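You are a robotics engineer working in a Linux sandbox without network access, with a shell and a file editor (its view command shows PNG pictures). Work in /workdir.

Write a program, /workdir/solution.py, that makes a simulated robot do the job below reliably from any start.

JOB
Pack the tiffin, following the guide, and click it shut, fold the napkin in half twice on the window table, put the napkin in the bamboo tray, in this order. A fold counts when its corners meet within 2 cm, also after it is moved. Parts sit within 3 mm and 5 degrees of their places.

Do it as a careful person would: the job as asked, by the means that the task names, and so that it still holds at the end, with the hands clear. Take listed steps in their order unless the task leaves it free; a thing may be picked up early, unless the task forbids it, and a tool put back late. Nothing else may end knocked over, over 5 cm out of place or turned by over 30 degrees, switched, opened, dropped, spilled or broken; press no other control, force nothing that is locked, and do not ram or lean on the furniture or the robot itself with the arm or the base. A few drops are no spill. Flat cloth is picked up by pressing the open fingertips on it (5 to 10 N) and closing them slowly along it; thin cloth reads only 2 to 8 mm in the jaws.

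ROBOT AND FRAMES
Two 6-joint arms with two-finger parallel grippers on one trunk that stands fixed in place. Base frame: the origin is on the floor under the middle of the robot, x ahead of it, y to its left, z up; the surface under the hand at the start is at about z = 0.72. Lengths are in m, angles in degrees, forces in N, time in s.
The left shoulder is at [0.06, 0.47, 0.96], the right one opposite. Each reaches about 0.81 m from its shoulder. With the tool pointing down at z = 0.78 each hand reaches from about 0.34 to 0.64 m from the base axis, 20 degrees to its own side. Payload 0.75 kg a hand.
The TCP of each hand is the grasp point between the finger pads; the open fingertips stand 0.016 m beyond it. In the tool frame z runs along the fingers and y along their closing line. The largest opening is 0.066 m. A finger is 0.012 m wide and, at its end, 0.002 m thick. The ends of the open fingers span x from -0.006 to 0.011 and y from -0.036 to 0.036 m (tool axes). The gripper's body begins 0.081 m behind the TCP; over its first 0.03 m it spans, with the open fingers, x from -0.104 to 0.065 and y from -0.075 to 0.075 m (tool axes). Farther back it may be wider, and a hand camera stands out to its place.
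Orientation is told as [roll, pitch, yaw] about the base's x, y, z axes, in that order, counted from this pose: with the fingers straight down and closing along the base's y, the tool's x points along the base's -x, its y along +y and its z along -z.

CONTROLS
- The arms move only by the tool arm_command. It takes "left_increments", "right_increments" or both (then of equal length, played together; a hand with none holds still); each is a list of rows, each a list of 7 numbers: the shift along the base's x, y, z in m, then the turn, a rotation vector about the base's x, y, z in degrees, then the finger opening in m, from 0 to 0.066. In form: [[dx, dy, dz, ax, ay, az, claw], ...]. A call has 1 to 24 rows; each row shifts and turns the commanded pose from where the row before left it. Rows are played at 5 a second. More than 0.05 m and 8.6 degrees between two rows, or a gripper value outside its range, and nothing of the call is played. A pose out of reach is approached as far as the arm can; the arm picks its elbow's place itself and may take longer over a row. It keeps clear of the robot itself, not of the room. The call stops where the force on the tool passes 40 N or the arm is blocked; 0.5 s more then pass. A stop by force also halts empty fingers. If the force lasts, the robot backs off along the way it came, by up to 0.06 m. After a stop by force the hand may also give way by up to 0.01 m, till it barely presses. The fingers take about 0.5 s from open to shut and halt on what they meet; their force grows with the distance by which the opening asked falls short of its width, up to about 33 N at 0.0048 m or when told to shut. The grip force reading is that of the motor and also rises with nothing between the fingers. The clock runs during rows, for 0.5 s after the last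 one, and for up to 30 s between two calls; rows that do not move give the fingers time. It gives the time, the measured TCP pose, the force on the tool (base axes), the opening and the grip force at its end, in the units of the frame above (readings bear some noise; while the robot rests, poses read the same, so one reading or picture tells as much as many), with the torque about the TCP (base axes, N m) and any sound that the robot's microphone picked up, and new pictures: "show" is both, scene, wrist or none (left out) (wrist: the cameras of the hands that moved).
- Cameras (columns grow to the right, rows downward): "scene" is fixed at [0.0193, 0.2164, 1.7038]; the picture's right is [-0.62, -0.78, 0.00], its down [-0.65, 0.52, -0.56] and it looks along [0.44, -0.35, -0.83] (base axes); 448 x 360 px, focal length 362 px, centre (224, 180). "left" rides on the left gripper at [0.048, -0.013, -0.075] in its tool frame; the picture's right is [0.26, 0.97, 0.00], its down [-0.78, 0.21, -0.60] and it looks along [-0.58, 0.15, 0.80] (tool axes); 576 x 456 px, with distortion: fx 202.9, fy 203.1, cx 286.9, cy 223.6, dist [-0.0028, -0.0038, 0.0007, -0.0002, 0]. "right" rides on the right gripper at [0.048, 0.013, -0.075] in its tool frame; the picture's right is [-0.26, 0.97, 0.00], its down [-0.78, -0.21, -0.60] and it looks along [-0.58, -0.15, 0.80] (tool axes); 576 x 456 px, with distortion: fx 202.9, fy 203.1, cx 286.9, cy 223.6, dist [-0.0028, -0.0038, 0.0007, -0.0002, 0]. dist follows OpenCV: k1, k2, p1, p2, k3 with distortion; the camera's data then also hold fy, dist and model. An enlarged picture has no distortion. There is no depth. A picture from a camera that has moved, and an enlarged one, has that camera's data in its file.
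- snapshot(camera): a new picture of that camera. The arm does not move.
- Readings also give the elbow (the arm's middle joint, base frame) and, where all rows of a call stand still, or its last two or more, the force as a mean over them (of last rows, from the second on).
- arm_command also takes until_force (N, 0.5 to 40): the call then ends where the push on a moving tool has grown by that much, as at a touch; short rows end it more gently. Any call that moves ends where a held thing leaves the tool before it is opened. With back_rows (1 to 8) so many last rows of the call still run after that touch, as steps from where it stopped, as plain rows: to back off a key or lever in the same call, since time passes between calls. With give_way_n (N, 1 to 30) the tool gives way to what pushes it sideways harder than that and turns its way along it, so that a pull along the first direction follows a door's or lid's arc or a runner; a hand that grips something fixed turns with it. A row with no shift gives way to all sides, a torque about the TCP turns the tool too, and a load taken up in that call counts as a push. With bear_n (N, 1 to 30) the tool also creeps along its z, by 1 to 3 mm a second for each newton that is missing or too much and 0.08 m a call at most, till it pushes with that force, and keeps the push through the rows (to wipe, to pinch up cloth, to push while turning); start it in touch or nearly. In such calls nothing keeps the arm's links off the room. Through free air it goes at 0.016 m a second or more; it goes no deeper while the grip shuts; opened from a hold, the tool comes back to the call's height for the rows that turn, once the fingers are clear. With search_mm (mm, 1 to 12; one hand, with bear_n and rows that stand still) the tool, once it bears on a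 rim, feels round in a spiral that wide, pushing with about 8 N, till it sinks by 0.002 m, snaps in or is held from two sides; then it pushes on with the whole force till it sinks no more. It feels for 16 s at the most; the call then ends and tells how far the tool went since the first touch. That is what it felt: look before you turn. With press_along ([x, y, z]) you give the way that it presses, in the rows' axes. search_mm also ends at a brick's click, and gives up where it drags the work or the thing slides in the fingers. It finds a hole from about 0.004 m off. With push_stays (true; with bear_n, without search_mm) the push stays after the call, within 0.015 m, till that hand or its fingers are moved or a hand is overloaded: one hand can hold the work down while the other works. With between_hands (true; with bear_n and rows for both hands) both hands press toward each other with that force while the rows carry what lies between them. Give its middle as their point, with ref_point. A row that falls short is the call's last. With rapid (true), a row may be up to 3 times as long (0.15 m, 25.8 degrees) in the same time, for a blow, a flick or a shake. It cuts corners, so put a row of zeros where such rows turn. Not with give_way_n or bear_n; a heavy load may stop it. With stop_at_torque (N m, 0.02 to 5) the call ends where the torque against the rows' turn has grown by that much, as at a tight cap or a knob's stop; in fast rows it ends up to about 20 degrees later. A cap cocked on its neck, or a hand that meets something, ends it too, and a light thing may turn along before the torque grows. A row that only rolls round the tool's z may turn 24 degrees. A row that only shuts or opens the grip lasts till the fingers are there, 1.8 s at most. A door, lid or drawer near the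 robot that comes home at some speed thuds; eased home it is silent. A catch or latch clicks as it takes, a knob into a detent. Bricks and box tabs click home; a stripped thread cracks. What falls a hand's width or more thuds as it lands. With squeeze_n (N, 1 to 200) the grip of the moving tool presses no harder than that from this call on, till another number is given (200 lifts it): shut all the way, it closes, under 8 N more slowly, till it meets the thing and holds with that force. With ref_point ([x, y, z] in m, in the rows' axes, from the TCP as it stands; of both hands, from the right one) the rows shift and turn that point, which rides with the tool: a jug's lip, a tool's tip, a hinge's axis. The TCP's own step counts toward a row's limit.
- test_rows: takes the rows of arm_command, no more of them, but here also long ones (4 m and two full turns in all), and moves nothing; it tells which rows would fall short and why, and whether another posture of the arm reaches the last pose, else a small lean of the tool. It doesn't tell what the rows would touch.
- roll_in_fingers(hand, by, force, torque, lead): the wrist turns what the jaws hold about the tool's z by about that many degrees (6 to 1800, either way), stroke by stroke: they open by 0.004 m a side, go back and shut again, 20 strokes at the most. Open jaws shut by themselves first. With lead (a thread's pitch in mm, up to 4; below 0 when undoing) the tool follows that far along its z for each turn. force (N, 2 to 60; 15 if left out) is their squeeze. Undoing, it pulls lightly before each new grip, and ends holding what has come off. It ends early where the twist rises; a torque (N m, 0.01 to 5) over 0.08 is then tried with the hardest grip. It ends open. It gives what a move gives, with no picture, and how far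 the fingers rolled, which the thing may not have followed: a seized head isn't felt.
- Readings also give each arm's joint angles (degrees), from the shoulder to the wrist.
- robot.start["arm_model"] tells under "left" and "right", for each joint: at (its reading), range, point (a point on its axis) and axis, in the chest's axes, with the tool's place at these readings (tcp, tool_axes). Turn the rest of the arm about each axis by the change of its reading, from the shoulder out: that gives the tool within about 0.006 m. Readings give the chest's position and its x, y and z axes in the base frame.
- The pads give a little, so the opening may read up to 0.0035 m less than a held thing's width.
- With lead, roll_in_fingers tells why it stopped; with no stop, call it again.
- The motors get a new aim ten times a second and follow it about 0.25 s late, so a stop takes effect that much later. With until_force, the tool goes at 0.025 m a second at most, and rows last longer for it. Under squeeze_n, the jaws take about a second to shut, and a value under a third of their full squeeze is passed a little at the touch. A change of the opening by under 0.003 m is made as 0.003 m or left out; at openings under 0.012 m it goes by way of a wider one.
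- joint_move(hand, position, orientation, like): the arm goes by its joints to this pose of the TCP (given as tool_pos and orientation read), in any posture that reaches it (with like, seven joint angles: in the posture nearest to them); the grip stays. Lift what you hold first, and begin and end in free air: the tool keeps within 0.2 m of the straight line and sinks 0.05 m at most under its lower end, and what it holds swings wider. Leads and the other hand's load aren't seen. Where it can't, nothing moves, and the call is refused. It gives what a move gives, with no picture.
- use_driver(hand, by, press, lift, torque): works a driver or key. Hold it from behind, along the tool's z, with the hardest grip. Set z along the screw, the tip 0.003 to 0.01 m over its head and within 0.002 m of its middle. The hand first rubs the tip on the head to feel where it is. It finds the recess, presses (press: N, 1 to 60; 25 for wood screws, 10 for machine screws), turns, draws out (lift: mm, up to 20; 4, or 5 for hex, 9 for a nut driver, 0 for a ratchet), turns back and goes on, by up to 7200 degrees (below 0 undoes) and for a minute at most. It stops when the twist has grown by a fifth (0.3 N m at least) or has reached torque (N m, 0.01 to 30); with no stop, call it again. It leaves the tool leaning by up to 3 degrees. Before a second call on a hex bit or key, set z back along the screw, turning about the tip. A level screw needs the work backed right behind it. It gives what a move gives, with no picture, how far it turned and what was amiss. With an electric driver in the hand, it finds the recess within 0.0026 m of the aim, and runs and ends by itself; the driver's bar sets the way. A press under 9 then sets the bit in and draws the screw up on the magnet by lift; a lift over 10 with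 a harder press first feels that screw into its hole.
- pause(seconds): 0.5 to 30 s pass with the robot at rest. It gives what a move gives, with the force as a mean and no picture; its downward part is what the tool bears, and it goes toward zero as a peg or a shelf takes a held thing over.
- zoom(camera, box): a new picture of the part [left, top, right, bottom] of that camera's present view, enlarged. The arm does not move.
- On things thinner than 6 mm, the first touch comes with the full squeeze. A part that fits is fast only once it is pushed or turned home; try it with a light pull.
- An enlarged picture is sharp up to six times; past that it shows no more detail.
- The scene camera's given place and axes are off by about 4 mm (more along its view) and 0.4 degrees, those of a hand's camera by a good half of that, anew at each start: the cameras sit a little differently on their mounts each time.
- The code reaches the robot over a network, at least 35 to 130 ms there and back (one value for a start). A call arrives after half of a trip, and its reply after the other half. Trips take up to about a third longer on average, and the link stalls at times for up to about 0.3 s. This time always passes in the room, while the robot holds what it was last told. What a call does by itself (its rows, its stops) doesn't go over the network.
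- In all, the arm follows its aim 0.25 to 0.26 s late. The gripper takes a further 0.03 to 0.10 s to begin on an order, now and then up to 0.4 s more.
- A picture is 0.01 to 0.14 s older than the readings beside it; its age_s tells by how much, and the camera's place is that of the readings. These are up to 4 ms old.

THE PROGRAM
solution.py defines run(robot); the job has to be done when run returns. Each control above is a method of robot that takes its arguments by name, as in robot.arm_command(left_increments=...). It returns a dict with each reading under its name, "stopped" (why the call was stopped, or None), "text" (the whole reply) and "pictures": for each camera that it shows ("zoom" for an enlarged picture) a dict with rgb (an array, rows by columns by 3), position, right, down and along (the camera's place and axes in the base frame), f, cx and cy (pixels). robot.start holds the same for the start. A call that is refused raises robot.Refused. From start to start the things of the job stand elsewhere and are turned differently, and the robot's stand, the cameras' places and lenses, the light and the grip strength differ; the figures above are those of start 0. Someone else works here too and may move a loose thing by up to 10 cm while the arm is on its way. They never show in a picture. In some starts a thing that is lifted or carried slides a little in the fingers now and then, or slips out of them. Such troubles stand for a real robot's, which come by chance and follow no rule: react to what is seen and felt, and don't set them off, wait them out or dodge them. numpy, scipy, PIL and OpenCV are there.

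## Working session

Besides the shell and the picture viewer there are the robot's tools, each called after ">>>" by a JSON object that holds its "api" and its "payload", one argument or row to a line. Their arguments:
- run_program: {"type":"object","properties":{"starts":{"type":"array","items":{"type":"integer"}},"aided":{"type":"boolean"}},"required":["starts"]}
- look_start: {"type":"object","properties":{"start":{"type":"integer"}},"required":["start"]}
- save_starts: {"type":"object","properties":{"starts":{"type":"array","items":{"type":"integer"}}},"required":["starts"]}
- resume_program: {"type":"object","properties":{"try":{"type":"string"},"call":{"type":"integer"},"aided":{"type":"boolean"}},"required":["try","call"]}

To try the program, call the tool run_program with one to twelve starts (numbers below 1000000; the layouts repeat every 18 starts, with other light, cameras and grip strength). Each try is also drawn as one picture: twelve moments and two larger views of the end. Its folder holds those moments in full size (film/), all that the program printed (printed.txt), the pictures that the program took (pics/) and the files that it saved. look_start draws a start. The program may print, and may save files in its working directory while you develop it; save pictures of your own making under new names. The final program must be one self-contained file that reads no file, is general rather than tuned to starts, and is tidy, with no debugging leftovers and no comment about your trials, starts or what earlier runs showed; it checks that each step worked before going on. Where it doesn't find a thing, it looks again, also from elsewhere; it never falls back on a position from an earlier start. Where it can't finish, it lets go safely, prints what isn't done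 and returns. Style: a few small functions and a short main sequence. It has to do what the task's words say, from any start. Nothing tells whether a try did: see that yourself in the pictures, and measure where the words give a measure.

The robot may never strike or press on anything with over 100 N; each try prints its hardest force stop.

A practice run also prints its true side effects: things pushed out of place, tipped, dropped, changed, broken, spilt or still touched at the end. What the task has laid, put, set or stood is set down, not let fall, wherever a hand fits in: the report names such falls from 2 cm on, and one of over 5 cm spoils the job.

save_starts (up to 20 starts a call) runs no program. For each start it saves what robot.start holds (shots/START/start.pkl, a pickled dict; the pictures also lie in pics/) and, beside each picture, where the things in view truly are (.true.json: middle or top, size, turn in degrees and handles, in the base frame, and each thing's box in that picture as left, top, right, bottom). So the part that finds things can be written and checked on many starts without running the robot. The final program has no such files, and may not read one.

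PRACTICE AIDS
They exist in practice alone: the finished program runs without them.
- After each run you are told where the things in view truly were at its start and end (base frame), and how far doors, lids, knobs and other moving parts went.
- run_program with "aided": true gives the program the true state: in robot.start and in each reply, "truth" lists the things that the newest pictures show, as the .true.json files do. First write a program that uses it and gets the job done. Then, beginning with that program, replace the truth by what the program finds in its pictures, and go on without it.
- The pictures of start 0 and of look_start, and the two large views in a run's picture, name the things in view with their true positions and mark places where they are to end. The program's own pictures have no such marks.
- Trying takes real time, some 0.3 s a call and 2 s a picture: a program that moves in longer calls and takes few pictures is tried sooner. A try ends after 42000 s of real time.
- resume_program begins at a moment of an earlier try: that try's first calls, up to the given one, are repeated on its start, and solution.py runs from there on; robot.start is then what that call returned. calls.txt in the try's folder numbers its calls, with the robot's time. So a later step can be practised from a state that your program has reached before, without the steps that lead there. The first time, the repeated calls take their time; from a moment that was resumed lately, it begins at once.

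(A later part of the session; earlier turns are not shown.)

```bash
cd /workdir; cat > an2.py <<'E'
import runpy,pickle,numpy as np,sys,glob,cv2
G=runpy.run_path('lib.py'); globals().update({k:v for k,v in G.items() if k[:2]!='__'}); D=np.radians
rows=[]
for f in sys.argv[1:]:
    st=pickle.load(open(f'runs/{f}/state.pkl','rb'))
    class Rb: start=dict(pickle.load(open('shots/1/start.pkl','rb')),arm_model=st['model'])
    L=Arm(Rb,'left'); L.offsets,L.mount=st['L']; ims=[]
    for e in st['log']:
        if e['side']!='left' or e['tag'] not in('press','g','left','shutL') or len(ims)>2: continue
        L.q=e['q']; L.width=e['width']; v=View(e['pic'],L); y=unit(at(L.rot[:,1],0)); x=np.cross(y,UP)*np.sign(np.cross(y,UP)@L.rot[:,0])
        a,b=np.meshgrid(np.arange(-.05,.05,.00025),np.arange(-.035,.03,.00025))
        px=v.project(L.tip-.0*UP+a[...,None]*y-b[...,None]*x); im=cv2.remap(v.rgb[...,::-1].astype(np.float32),px[...,0].astype(np.float32),px[...,1].astype(np.float32),cv2.INTER_CUBIC).clip(0,255).astype(np.uint8).copy()
        for k in (0,-e['width']/2,e['width']/2): cv2.line(im,(int(200+k*4000),100),(int(200+k*4000),180),(0,255,0),1)
        ims.append(im)
    rows.append(np.hstack(ims))
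cv2.imwrite('/tmp/m.png',np.vstack(rows))
E
python3 an2.py 100_start11 100_start23 100_start28 100_start5
```

```text
(no output)
```

View /tmp/m.png

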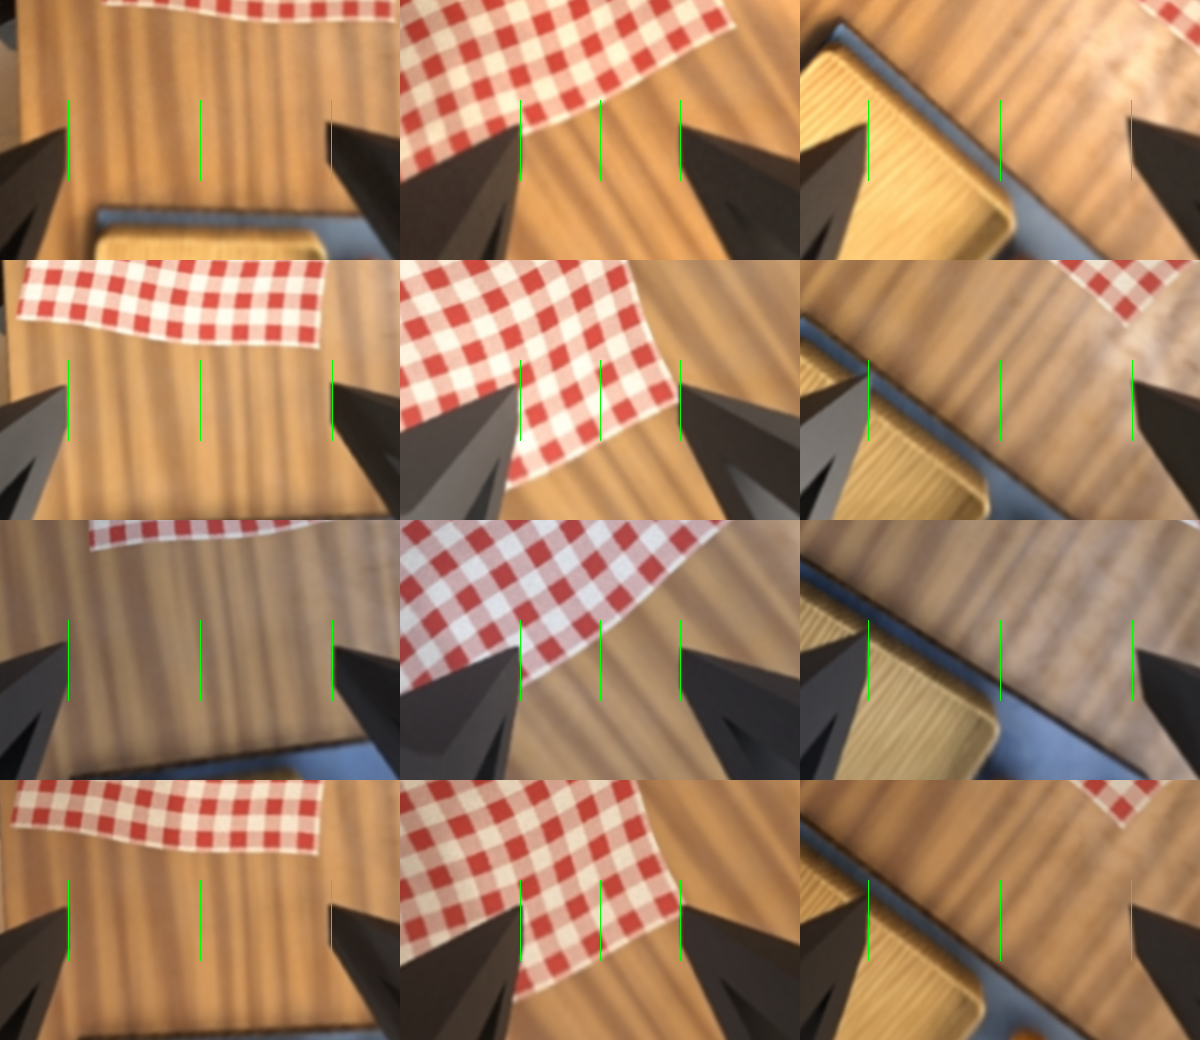

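```bash
cd /workdir; sed -i "s/or len(ims)>2: continue/or len(ims)>2 or (not ims and e['tag']!='press'): continue/" an2.py; python3 an2.py 100_start11 100_start23 100_start28 100_start5 093_start19
```

```text
Traceback (most recent call last):
  File "/workdir/an2.py", line 15, in <module>
    rows.append(np.hstack(ims))
                ~~~~~~~~~^^^^^
ValueError: need at least one array to concatenate
```

View /tmp/m.png

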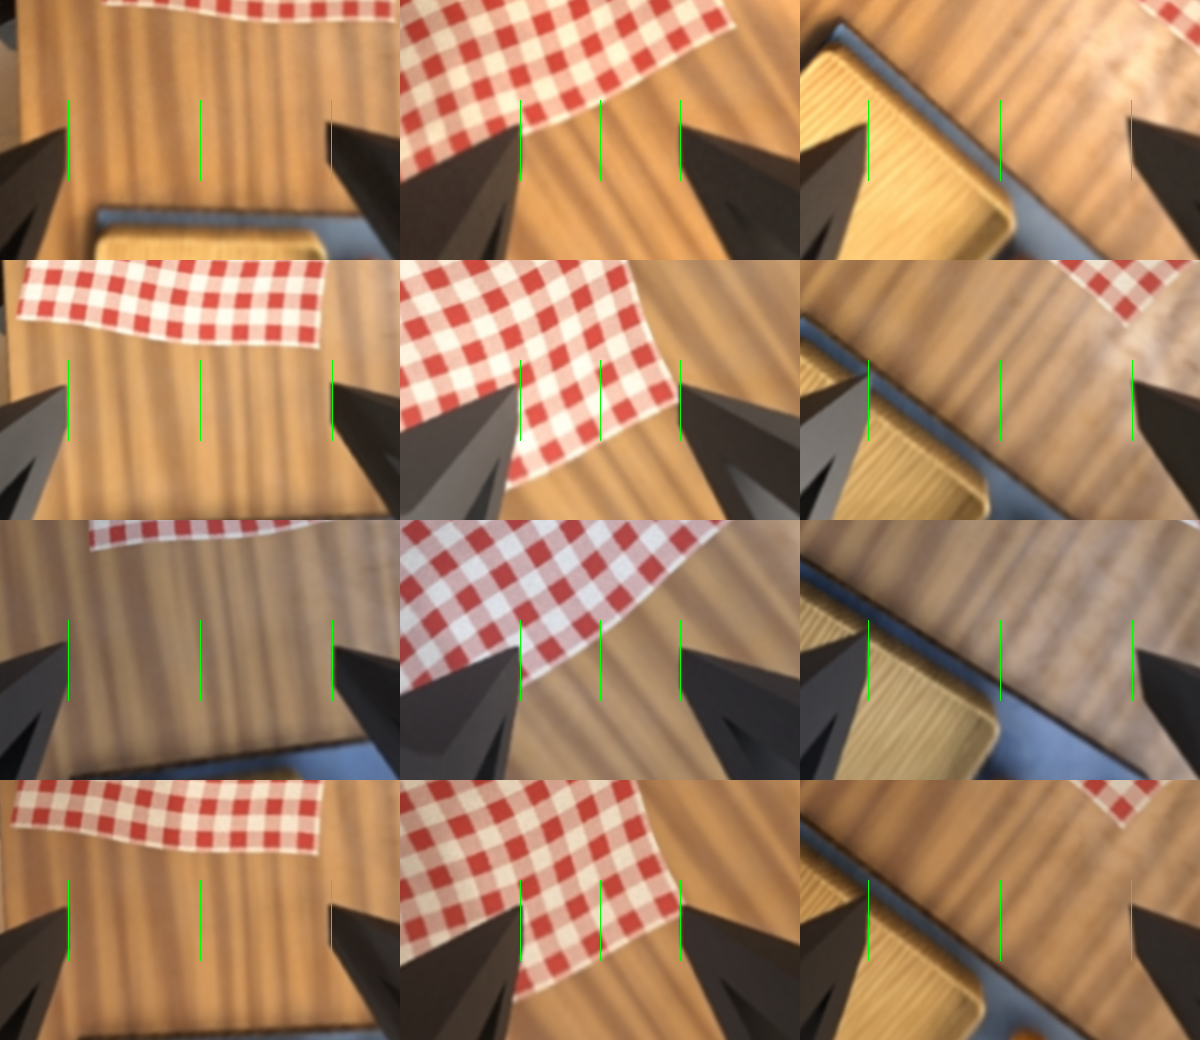

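```bash
cd /workdir; python3 an2.py 100_start11 100_start23 100_start28 100_start5 && echo ok
```

```text
ok
```

View /tmp/m.png

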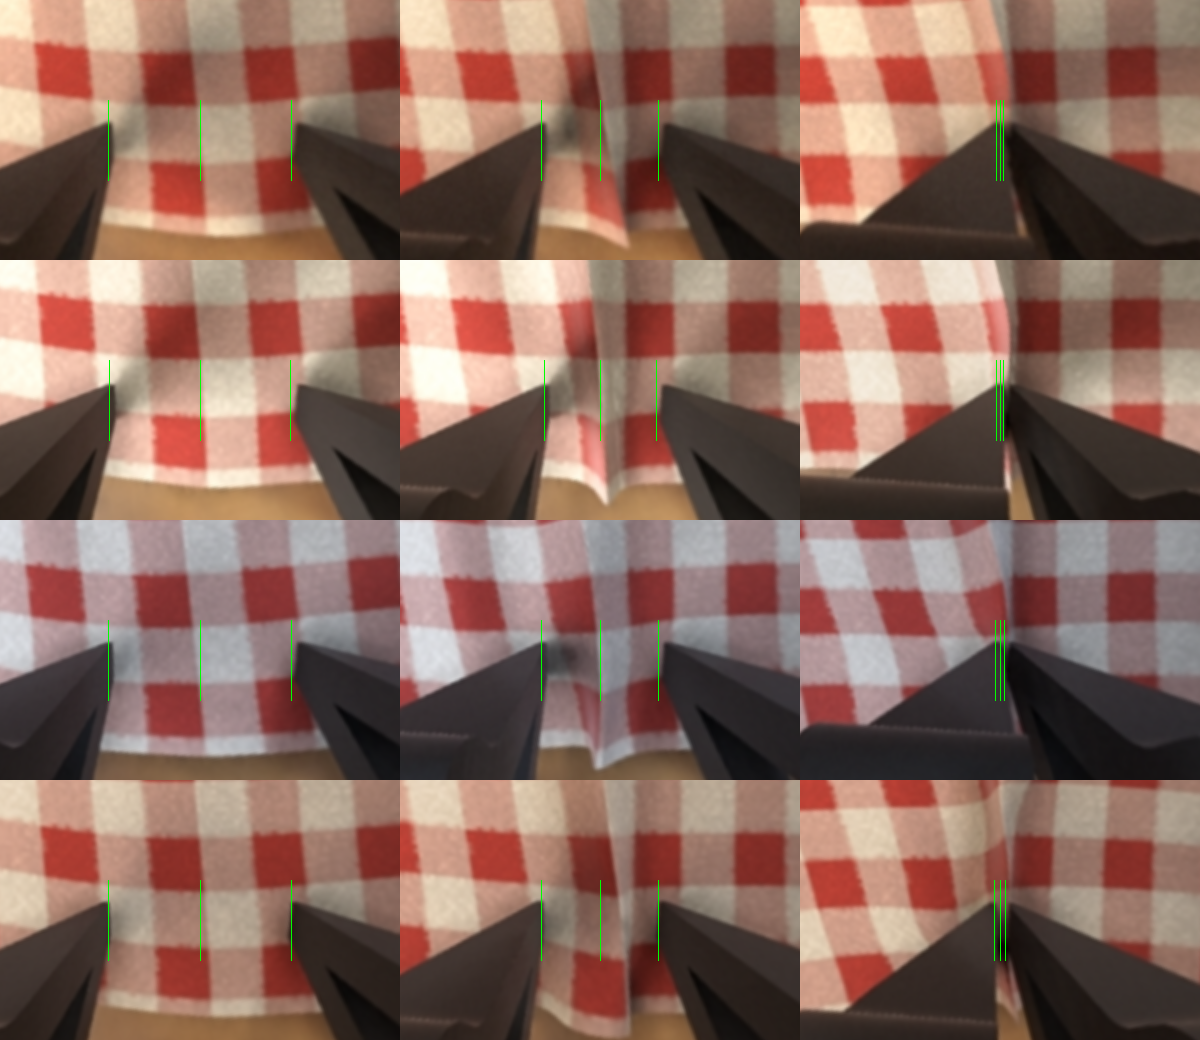

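```bash
cd /workdir
cat runs/090*/printed.txt | cut -c1-200; head -3 t40.py | cut -c1-300; for r in 043 045 046 047 051 052 053 054; do echo $r; cat runs/${r}*/printed.txt | grep -v -e calib -e '!!' | cut -c1-330 | head -12; done
```

```text
 (0.046, 0.022, 9) [1] reg [-1,-1] ruck [13,1,11,14] up [3]  [10,1,12,10] shut [11,13,28,14] W 8.9 back [1,-1,3,2] 
 (0.046, 0.014, 18) [-2] reg [0,-5] ruck [14,-2,1,13] up [3]  [8,-2,4,8] shut [14,12,22,15] W 2.5 back [-1,-1,-1,0] 
 (0.046, 0.022, 18) [-8] [1] reg [1,-5] ruck [18,2,7,17] up [4]  [13,4,10,12] shut [17,11,21,35] W 2.5 back [-1,-7,-2,12] 
 (0.052, 0.026, 9) [5] [1] reg [14,-10] ruck [18,12,9,18] up [2]  [12,8,10,14] shut [29,7,23,31] W 4.6 back [4,-6,5,4] 
 (0.046, 0.03, 9) [3] [0] reg [13,-20] ruck [21,14,14,22] up [2]  [16,15,15,16] shut [20,13,27,27] W 2.9 back [7,-3,3,6] 
 (0.066, 0.03, 9) [5] [-3] [4] [-3] reg [12,-24] ruck [23,14,17,22] up [2]  [20,14,17,19] shut [29,23,31,32] W 8.6 back [-4,-3,-8,-1] 
 (0.046, 0.022, 9) [2] reg [15,-19] ruck [15,11,11,14] up [4]  [13,13,14,12] shut [14,15,34,20] W 2.7 back [4,-2,10,3] 
CASES={19:(P(.386,.033,TABLE_Z),-149),28:(P(.390,.036,TABLE_Z),-148),18:(P(.383,.031,TABLE_Z),-149)}
S=19; VAR=[(.046,.022,9),(.046,.014,18),(.046,.022,18),(.052,.026,9),(.046,.03,9),(.066,.03,9),(.046,.022,9)]
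def run(robot):
043
0.048 9 0 [1, 0.3, [13, 12], [33, 32], [5, 6]]
0.04 18 -0.065 [0, 0.5, [7, 7], [27, 24], [18, 18]]
0.056 9 -0.0325 [0, 0.2, [9, 8], [26, 26], [1, 1]]
0.048 18 0.0325 [3, 0.1, [4, 4], [26, 26], [13, 14]]
0.04 9 -0.0325 [0, 0.4, [-4, -3], [1, 7], [-11, -7]]
0.056 18 0 [3, 0.2, [3, 2], [24, 22], [-2, -5]]
045
pressed 0.0614 0.0 [ 133. -126. -127.  132.] z 721.4 
half 0.0181 2.6 [ 116. -111. -101.  111.] z 721.5 
raised 0.017 0.1 [ 113. -115. -105.  106.] z 728.0 
shut 0.0022 31.8 [ 112. -114.  -98.  101.] z 725.3 
w [0.0022] hang [[-7, -5, 11, 3]] left [[-4, -8, 4, 6], [-2, 4, -5, 3]] MAX 15 t=164
046
CARRY (0.04, 0.012) FIRST 0.044
1 shut [[np.float64(4.0), np.float64(2.9)], [np.float64(9.0), np.float64(7.3)]] [[-112, 125], [107, -127]] w [0.0, 0.0018] hang [-4] [-1] left [27, -38] [181, 62] MAX 47 t=139
   aim [28, 26]
2 shut [[np.float64(3.5)], [np.float64(5.2)]] [[-13, -51, -81, 83]] w [0.0037] hang [[-18, 41, -10, -12]] left [[-17, 44, -19, -6], [-3, 18, 15, -31]] MAX 70 t=194
TROUBLE the right arm cannot reach [0.38  0.06  0.856]
CARRY (0.062, 0.024) FIRST 0.044
1 shut [[np.float64(2.7), np.float64(3.4)], [np.float64(8.0), np.float64(7.1)]] [[-110, 121], [108, -112]] w [0.0016, 0.0018] hang [-6] [4] left [-3, -13] [9, -12] MAX 16 t=139
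   aim [1, 1]
2 shut [[np.float64(4.1)], [np.float64(4.5)]] [[115, -108, -114, 104]] w [0.0024] hang [[-8, 0, 6, 2]] left [[-5, -2, -1, 8], [-12, 22, 4, -14]] MAX 37 t=200
3 shut [[np.float64(3.8)], [np.float64(9.9)]] [[-94, -90, -88, -80]] w [0.0032] hang [[-8, 2, 4, 0]] left [[-5, -2, 1, 6], [-13, 21, 6, -14]] MAX 35 t=272
CARRY (0.05, 0.033) FIRST 0.062
TROUBLE a corner of the napkin is not in sight
047
0.05 0.026 0.004 1 [134, 127, 127, 132] [10, 10, 11, 10] [9, 19, 24, 26] 0.0022 3.0 [17, 29, 35, 33]
0.05 0.012 0.004 1 [119, 110, 109, 107] [13, 15, 16, 12] [13, 15, 18, 13] 0.007 0.0 [20, 22, 24, 21]
0.056 0.022 0.005 1 [130, 118, 112, 113] [18, 19, 19, 19] [23, 18, 24, 24] 0.003 5.5 [33, 28, 34, 33]
0.044 0.012 0.003 1 [133, 119, 105, 115] [11, 13, 16, 13] [11, 12, 16, 11] 0.0085 2.5 [15, 14, 36, 15]
0.066 0.03 0.006 1 [109, 116, 80, 103] [20, 22, 24, 19] [24, 25, 31, 25] 0.0052 2.3 [39, 39, 41, 46]
0.066 0.03 0.01 2 [106, 108, 78, 99] [17, 32, 33, 21] [20, 28, 28, 24] 0.0026 9.8 [32, 35, 35, 38]
051
[(0.062, 0.018)] 0.006 0.036 -0.002
z 1.1 2 shut  [[109, -87, -86, 92]] w [0.0078] hang R-L,out-in,twist [[9], [53], [10]] left R-L,out-in,twist [[-95, -67], [-4, -1], [65, 28]] MAX 186 t=170
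052
[(0.062, 0.018)] 0.006 0.024 -0.002
z 0.5 2 shut  [[106, -106, -99, 90]] w [0.0022] hang R-L,out-in,twist [[5], [16], [-1]] left R-L,out-in,twist [[-2, -7], [18, -5], [-7, 0]] MAX 25 t=165
053
[(0.05, 0.018)] 0.005 0.036 -0.002
z -0.2 2 shut  [[113, -103, -102, 103]] w [0.0085] hang R-L,out-in,twist [[11], [40], [12]] left R-L,out-in,twist [[-102, -32], [-41, 5], [108, 15]] MAX 215 t=165
054
WIDE 0.062
1 shut [[-103, 118], [114, -116]] w [0.0018, 0.0018] hang [-2] [20] left [3, -15] [25, -16] MAX 30 t=124
   aim [-2, 5] 8 up 4.7 2 shut [[110, -106, -94, 91]] w [0.0025] hang R-L,out-in,twist [[4], [16], [-2]] left R-L,out-in,twist [[-8, -1], [28, -15], [-3, -4]] MAX 39 t=192
WIDE 0.062
1 shut [[-109, 121], [113, -116]] w [0.0018, 0.0018] hang [-5] [21] left [4, -15] [27, -15] MAX 31 t=119
   aim [-6, -1] 7 up 4.6 2 shut [[117, -88, -93, 99]] w [0.0022] hang R-L,out-in,twist [[14], [1], [-19]] left R-L,out-in,twist [[-11, 30], [-4, -47], [-10, -47]] MAX 95 t=185
WIDE 0.054
1 shut [[-111, 121], [116, -102]] w [0.0018, 0.002] hang [-16] [23] left [-6, -20] [27, -22] MAX 35 t=115
   aim [-6, 2] 8 up 8.1 2 shut [[125, -79, -98, 93]] w [0.0024] hang R-L,out-in,twist [[27], [14], [-21]] left R-L,out-in,twist [[-2, 9], [30, -11], [-46, -2]] MAX 78 t=168
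WIDE 0.062
1 shut [[-107, 124], [114, -116]] w [0.0018, 0.0016] hang [-4] [22] left [0, -15] [30, -16] MAX 34 t=121
   aim [-1, 4] 7 up 5.8 2 shut [[110, -81, -95, 91]] w [0.0021] hang R-L,out-in,twist [[14], [3], [-10]] left R-L,out-in,twist [[-1, 11], [-3, 9], [-2, -30]] MAX 42 t=177
```

```bash
cd /workdir && ls && wc -l src/*.py t_common.py t_naph.py t16.py t42.py && cat src/70_napkin.py
```

```text
T0.pkl
__pycache__
a.py
an1.py
an2.py
an3.py
an4.py
an5.py
an6.py
an7.py
an8.py
build.sh
cm.py
data
det.py
dev.py
dry.py
fit0.pkl
fit0.py
head0.py
k.txt
kin.py
lib.py
lv.py
mont.py
off.py
old
pics
plot.py
runs
sheet.py
shots
sk.py
solution.py
src
st.txt
start0
sv.py
t.py
t1.py
t10.py
t11.py
t12.py
t13.py
t14.py
t15.py
t16.py
t17.py
t18.py
t19.py
t2.py
t20.py
t21.py
t22.py
t23.py
t24.py
t25.py
t26.py
t27.py
t28.py
t29.py
t3.py
t30.py
t31.py
t32.py
t33.py
t34.py
t35.py
t36.py
t37.py
t38.py
t39.py
t4.py
t40.py
t41.py
t42.py
t43.py
t44.py
t5.py
t6.py
t7.py
t8.py
t9.py
t_collect.py
t_common.py
t_nap.py
t_naph.py
t_tif.py
tdry.py
v
var.txt
   81 src/10_head.py
  193 src/20_arm.py
  141 src/30_view.py
  116 src/40_calib.py
  206 src/50_things.py
   30 src/55_survey.py
  365 src/60_tiffin.py
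  305 src/70_napkin.py
   72 t_common.py
   53 t_naph.py
   10 t16.py
   38 t42.py
 1610 total


# ---------------------------------------------------------------- the napkin

NAPKIN, CHECKS = 0.26, 0.028                   # its side, and the period of its pattern
PRESS = dict(bear_n=9, press_along=[0, 0, -1])
FIRST_END, FIRST_WAY = np.array([0.355, 0.01, TABLE_Z]), np.radians(-150)      # where each crease is laid, and from which way
SECOND_END, SECOND_WAY = np.array([0.41, 0.0, TABLE_Z]), np.radians(-65)
BRUSH = ((-0.185, 0.145, 1), (-0.18, 0.13, 1), (-0.1, 0.105, 1), (-0.06, 0.085, 1), (-0.02, 0.055, 0.8), (0, 0.014, 0.6))  # way, height, lean
KEEL = (0.046, 0.03, 0.018)
RIN, RAISED, LEAN1, LEAN2 = 0.05, False, 0.25, 0.35
Box = namedtuple("Box", "middle sides angle axes")


class Cloth:
    """Where some views show the napkin, on a plan round a point."""

    def __init__(self, views, centre, half=0.16, z=TABLE_Z + 0.002):
        self.plan = Plan(centre[:2], half, 0.001)
        votes = sum(self.vote(view, z) for view in views)
        mask = cv2.morphologyEx(np.uint8(votes > 0), cv2.MORPH_OPEN, disc(2))
        _, patches, sizes, _ = cv2.connectedComponentsWithStats(cv2.morphologyEx(mask, cv2.MORPH_CLOSE, disc(4)))
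        self.mask = (patches > 0) & (sizes[patches, cv2.CC_STAT_AREA] > 1000)
        self.points = self.plan.xy[self.mask]
        rim = self.mask & (cv2.dilate(np.uint8((votes < 0) & ~self.mask), disc(1)) > 0)
        slope = np.stack(np.gradient(cv2.GaussianBlur(np.float32(self.mask), (0, 0), 3)), -1)
        self.rim, self.outward = self.plan.xy[rim], -unit(slope[rim] + 1e-9)

    def vote(self, view, z):
        """Above 0 for cloth (red checks, and what is not as yellow as wood beside them), below 0 for none."""
        rgb, seen = self.plan.lay(view, view.rgb, z)
        red, green, blue = np.moveaxis(rgb, 2, 0)
        total = rgb.sum(2) + 20
        seen = (seen > 0.5) & (total > 0.3 * np.percentile(total, 95))
        yellow = (green - blue) / total
        checks = cv2.erode(np.uint8(seen & ((red - 2 * green + blue) / total > 0.1)), disc(2))
        if checks.sum() < 50:
            return -1.0 * seen
        near = cv2.dilate(checks, disc(26)) > 0
        pale = np.median(yellow[seen & (cv2.morphologyEx(checks, cv2.MORPH_CLOSE, disc(14)) > 0)])
        wood = np.float32(seen & (yellow > pale + 0.025))
        around = cv2.blur(yellow * wood, (61, 61)) / (cv2.blur(wood, (61, 61)) + 1e-6)
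        cloth = near & (yellow < pale + np.maximum(0.025, 0.5 * (around - pale)))
        return seen * np.where(cloth | (checks > 0), 1.0, -0.9)

    def recentre(self, box):
        """A box's middle, moved so that its sides lie on the edges in sight."""
        middle = box.middle
        for axis, half in zip(box.axes, box.sides / 2):
            facing, along = self.outward @ axis[:2], (self.rim - middle[:2]) @ axis[:2]
            shifts = [np.median(along[sign * facing > 0.9]) - sign * half for sign in (1, -1) if (sign * facing > 0.9).sum() > 25]
            middle = middle + axis * np.mean(shifts or [0])
        return middle

    def box(self, near):
        """The rectangle that fits it, with its first axis near a bearing."""
        angle = near + wrap(np.angle(((self.outward @ [1, 1j]) ** 4).sum()) / 4 - near, np.pi / 2)
        axes = turn(angle * UP).T[:2]
        along = self.points @ axes[:, :2].T
        low, high = np.percentile(along, [5, 95], axis=0)
        return Box(at((low + high) / 2 @ axes, TABLE_Z), (high - low) / 0.9, angle, axes)


def stripes(view, point, across, span):
    """How far a point lies past the beginning of a red stripe, judged from the checks within a span of it."""
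    a, b = np.meshgrid(np.arange(-span, span, 0.001), np.arange(-0.03, 0.03, 0.001))
    pixels = view.project(at(point, TABLE_Z + 0.001) + a[..., None] * across + b[..., None] * np.cross(UP, across))
    seen = sample(view.free, pixels) > 0.5
    rgb, phases = sample(view.rgb, pixels)[seen], 2 * np.pi / CHECKS * np.c_[a[seen], b[seen]]
    waves = np.linalg.lstsq(np.c_[np.sin(phases), np.cos(phases), np.ones(len(rgb))], rgb @ [1, -2, 1] / (rgb.sum(1) + 20), rcond=None)[0]
    return np.arctan2(waves[2], waves[0]) * CHECKS / (2 * np.pi)


def survey(arm, guess, near=0.0):
    """The napkin's box from two views of one hand; and the first view."""
    arm.opening = OPEN
    for _ in range(3):
        views, side = [], np.sign(arm.shoulder[1])
        for yaw in (0.0, -side * np.pi / 2):
            spot = arm.shoulder + limited(at(guess - 0.03 * heading(yaw) - arm.shoulder, 0), 0.56)
            arm.move(*arm.reaching(at(spot, TABLE_Z + 0.22), hand_pose(yaw)))
            views.append(look(arm))
        box = Cloth(views, guess, 0.33).box(near)
        DEBUG("survey", box)
        if gap(box.middle, guess) < 0.08:
            break
        guess = box.middle
    return box, views[0]


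def hover(poses, box, red=None):
    """Bring the hands over their poses, and correct these by the edges and the stripes seen from there."""
    for arm, (pos, rot) in poses.items():
        arm.move(*arm.reaching(pos + rot @ TIP + 0.18 * UP, rot))
    settle({arm: arm.reaching(pos + rot @ TIP + 0.09 * UP, rot) for arm, (pos, rot) in poses.items()}, 0.01)
    better = {}
    for arm, (pos, rot) in poses.items():
        view = look(arm)
        shift = Cloth([view], arm.tip, 0.19).recentre(box) - box.middle
        DEBUG("hover", {arm: shift})
        if np.linalg.norm(shift) > 0.025:
            raise Mishap("the napkin has moved")
        if red is not None:
            shift = shift - red * stripes(view, pos + shift + rot @ TIP, red, 0.042)
        better[arm] = pos + shift, rot
    return better


def lift_off(arms, height):
    """Take the push off pressing hands and raise them straight up."""
    goals = {arm: arm.pos + height * UP for arm in arms}
    play({arm: [[*0.004 * unit(at(arm.pos - arm.shoulder, 0)) + 0.012 * UP, 0, 0, 0, arm.opening]] for arm in arms})
    for _ in range(16):
        if low := [arm for arm in arms if arm.pos[2] < goals[arm][2] - 0.0015]:
            play({arm: [[*at(0.5 * (goals[arm] - arm.pos), max(0.003, height / 2)), 0, 0, 0, arm.opening]] for arm in low})


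def levelling(arm):
    """The row that turns a hand about its fingertips till both stand equally high."""
    line = arm.rot[:, 1]
    spin = np.cross(line, at(line, 0))
    return [*np.cross(arm.rot @ TIP, spin), *np.degrees(spin), arm.opening]


def press_on(poses):
    """Set the open fingertips on the cloth at these poses, both pressing alike."""
    creep = {arm: 0.004 * unit(at(pos - arm.shoulder, 0)) for arm, (pos, _) in poses.items()}
    for height in (0.03, 0.014):
        settle({arm: (pos - creep[arm] + height * UP, rot) for arm, (pos, rot) in poses.items()}, height / 8)
    DEBUG("above", poses)
    play({arm: [[*-creep[arm] / 9, 0, 0, 0, arm.opening]] * 9 for arm in poses}, **PRESS)
    play({arm: [levelling(arm)] + [[0] * 6 + [arm.opening]] * 2 for arm in poses}, **PRESS)


def press_astride(poses, red):
    """Press the fingertips on, evenly on both sides of a middle line where a red stripe begins."""
    for tolerance in (0.0025, 0.003, 0.004, CHECKS):
        press_on(poses)
        misses = {arm: stripes(look(arm), arm.tip, red, 0.042) for arm in poses}
        DEBUG("pressed", misses)
        poses = {arm: (pos - 0.7 * misses[arm] * red, rot) for arm, (pos, rot) in poses.items() if abs(misses[arm]) > tolerance}
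        if not poses:
            return
        lift_off(poses, 0.016)


def stroke(openings):
    """Move each hand's pressed fingertips through its openings."""
    play({arm: [[0] * 6 + [width] for width in widths] for arm, widths in openings.items()}, **PRESS)
    for arm, widths in openings.items():
        arm.opening = widths[-1]


def pinch_layer(arms, thickness=0.004):
    """With the fingertips pressed on, pinch up a single layer."""
    stroke({arm: [*np.arange(arm.opening - 0.004, 0.0105, -0.004), 0, 0, 0] for arm in arms})
    for _ in range(3):
        if halted := [arm for arm in arms if arm.width > thickness]:
            DEBUG("shut", arms, [])
            stroke({arm: (0.026, 0.026, 0, 0, 0) for arm in halted})
    DEBUG("shut", arms, [])
    if min(arm.width for arm in arms) < 0.0005:
        raise Mishap("the napkin is not in the fingers")


def pinch_raised(arm):
    """With the fingertips pressed on, push the layers up into a low ridge, ease off the table and take it by its faces."""
    stroke({arm: arm.opening - np.array([0.004, 0.008, 0.012, 0.016, 0.016])})
    DEBUG("see", "g")
    lift_off([arm], 0.004)
    arm.grip(0.0, 3)


def smooth_out(arms, opening):
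    """Give up a pinch: press it on the table, and spread the ridge flat again."""
    stroke({arm: [arm.opening] * 4 + [*np.linspace(0.01, opening, 7)] for arm in arms})
    lift_off(arms, 0.016)


def pinch_doubled(arm, pose, red, raised):
    """Pinch the middle line of the doubled napkin, again if need be, till the jaws hold both its layers."""
    opening = arm.opening
    for _ in range(4):
        press_astride({arm: pose}, red)
        DEBUG("see", "press")
        pinch_raised(arm) if raised else pinch_layer([arm], 0.006)
        DEBUG("see", arm.side)
        DEBUG("shut", [arm], [])
        if 0.00195 < arm.width < 0.006:
            return
        smooth_out([arm], opening)
        DEBUG("see", "back")


def carry(holds, ahead, places, step=0.02):
    """Take what the hands hold through places: each a point for its middle, a turn and a backward lean. Give the last poses.

    holds gives each hand's fingertips and orientation for the middle at the origin and no turn. The hands
    lean, also for their reach, about the held crease, which lies across the bearing `ahead`.
    """
    ways = {arm: [] for arm in holds}
    for point, spin, lean in places:
        for arm, (tip, rot) in holds.items():
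            tip, toward = point + turn(spin * UP) @ tip, ahead + spin
            rot = leaning(-lean, toward) @ turn(spin * UP) @ rot
            ways[arm].append(arm.reaching(tip, rot, toward + np.pi * (heading(toward) @ (tip - arm.shoulder) < 0)))
    sweep(ways, step)
    return {arm: way[-1] for arm, way in ways.items()}


def drape(poses, end, toward, lean, stretch):
    """Lift cloth that both hands pinch till it hangs, brush it along toward a bearing and lay it flat up to `end`."""
    start = at(np.mean([arm.tip for arm in poses], 0), TABLE_Z)
    holds = {arm: (at(arm.tip - start + stretch * unit(arm.tip - start), 0), rot) for arm, (_, rot) in poses.items()}
    spin = wrap(toward - bearing(next(iter(holds.values()))[0]) - np.pi / 2, np.pi)
    (begin, *_), *slope = [(end + way * heading(toward) + height * UP, spin, lean * share) for way, height, share in BRUSH]
    settle(carry(holds, toward - spin, [(start + 0.03 * UP, 0, 0)]), 0.003)
    DEBUG("lifted", holds)
    carry(holds, toward - spin, [(at(start + (begin - start) * k, begin[2]), spin * k, lean * k) for k in (0, 0.25, 0.5, 0.75, 1, 1, 1)])
    DEBUG("hang", toward)
    settle(carry(holds, toward - spin, slope, 0.012), 0.004)
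    DEBUG("down", toward)
    let_go(poses, toward)
    DEBUG("left", toward)


def let_go(arms, toward):
    """Open the fingers a little, and tip the ridge over forward on the way up."""
    for arm in arms:
        arm.opening = 0.02
    play({arm: [[0] * 6 + [w] for w in (0.012, 0.02)] for arm in arms})
    sweep({arm: [arm.reaching(arm.tip + way * heading(toward) + rise * away(arm.rot), arm.rot) for way, rise in ((0.02, 0.02), (0.025, 0.08))]
           for arm in arms}, 0.01)


def slide_napkin(arm, middle, shift):
    """Press the open fingertips on the napkin and draw it along the table."""
    arm.opening = OPEN
    pos, rot = arm.reaching(middle + 0.07 * unit(shift), hand_pose(wrap(bearing(shift), np.pi)))
    arm.move(pos + 0.07 * UP, rot)
    press_on({arm: (pos, rot)})
    for _ in range(4):
        rest = at(pos + shift - arm.pos, 0)
        count = int(np.linalg.norm(rest) / 0.008)
        if count > 1:
            play({arm: [[*rest / count, 0, 0, 0, OPEN]] * count}, bear_n=4, press_along=[0, 0, -1])
        DEBUG("slid", rest)
    settle({arm: (arm.pos + 0.08 * UP, arm.rot)}, 0.01)


def line_ends(left, right, box):
    """The hands' poses at both ends of the middle line that runs across the table; None if these are out of easy reach."""
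    poses = {}
    for arm, yaw in ((left, box.angle - np.pi / 2), (right, box.angle + np.pi / 2)):
        poses[arm] = pos, rot = arm.reaching(box.middle - heading(yaw) * (box.sides[1] / 2 - 0.03), hand_pose(yaw, 0.21, yaw), yaw)
        if pos[0] < 0.29 or rot[2, 2] > -0.85 or any(arm.posture(pos + rise * UP, rot, 0.08) is None for rise in (0, 0.1)):
            return None
    return poses


def first_fold(left, right, box, red):
    """Pinch both ends of the middle line, let the halves hang together, and draw them toward the robot."""
    poses, left.opening, right.opening = line_ends(left, right, box), 0.04, 0.04
    press_astride(hover(poses, box, red * box.axes[0]), red * box.axes[0])
    pinch_layer(poses)
    drape(poses, FIRST_END, FIRST_WAY, LEAN1, 0.001)


def second_fold(left, right, box, red):
    """Pinch the doubled napkin's middle line at its open edge and at its crease, and lay the hanging halves down together."""
    (inward, across), back = box.axes, box.angle + np.pi
    left.opening, right.opening, red = 0.046, 0.046 if RAISED else 0.04, red * across
    poses = hover({left: tip_pose(box.middle - 0.045 * inward, hand_pose(back, 0.27, box.angle)),
                   right: tip_pose(box.middle + RIN * inward, hand_pose(box.angle, 0.27, back))}, box, red)
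    pinch_doubled(left, poses[left], red, True)
    pinch_doubled(right, poses[right], red, RAISED)
    drape(poses, SECOND_END, SECOND_WAY, LEAN2, 0.004)


def put_napkin(arm, box, tray):
    """Pinch the folded napkin at its last crease and draw it over the rim into the tray."""
    arm.opening, ahead = KEEL[0], box.angle + np.pi / 2
    pose = arm.reaching(box.middle + (box.sides[1] / 2 - KEEL[2]) * box.axes[1], hand_pose(ahead), ahead + np.pi)
    press_on(hover({arm: pose}, box))
    DEBUG("see", "press")
    if KEEL[1]:
        stroke({arm: np.arange(arm.opening - 0.004, KEEL[1] - 0.001, -0.004)})
        lift_off([arm], 0.004)
        arm.grip(0.0, 2)
    else:
        pinch_layer([arm], 0.02)
    DEBUG("see", "keel")
    DEBUG("shut", [arm], [])
    inward = wrap(tray.yaw, np.pi / 2) - np.pi / 2
    entry = tray.pos - 0.125 * heading(inward)
    way = [(at(arm.tip + 0.01 * heading(ahead), TABLE_Z + 0.02), 0, 0)]
    way += [(at(tray.pos + along * heading(inward), z), wrap(inward - ahead), 0)
            for along, z in ((-0.115, 0.765), (-0.075, 0.767), (0.02, 0.758), (0.048, 0.742))]
    settle(carry({arm: (np.zeros(3), pose[1])}, ahead + np.pi, way, 0.01), 0.003)
    DEBUG("down", inward)
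    play({arm: [[0] * 6 + [width] for width in (*[0] * 4, *np.linspace(0.01, KEEL[0], 6))]}, **dict(PRESS, bear_n=5))
    arm.opening = KEEL[0]
    lift_off([arm], 0.016)
    arm.move(arm.pos + 0.1 * UP)
    DEBUG("left", inward)
```

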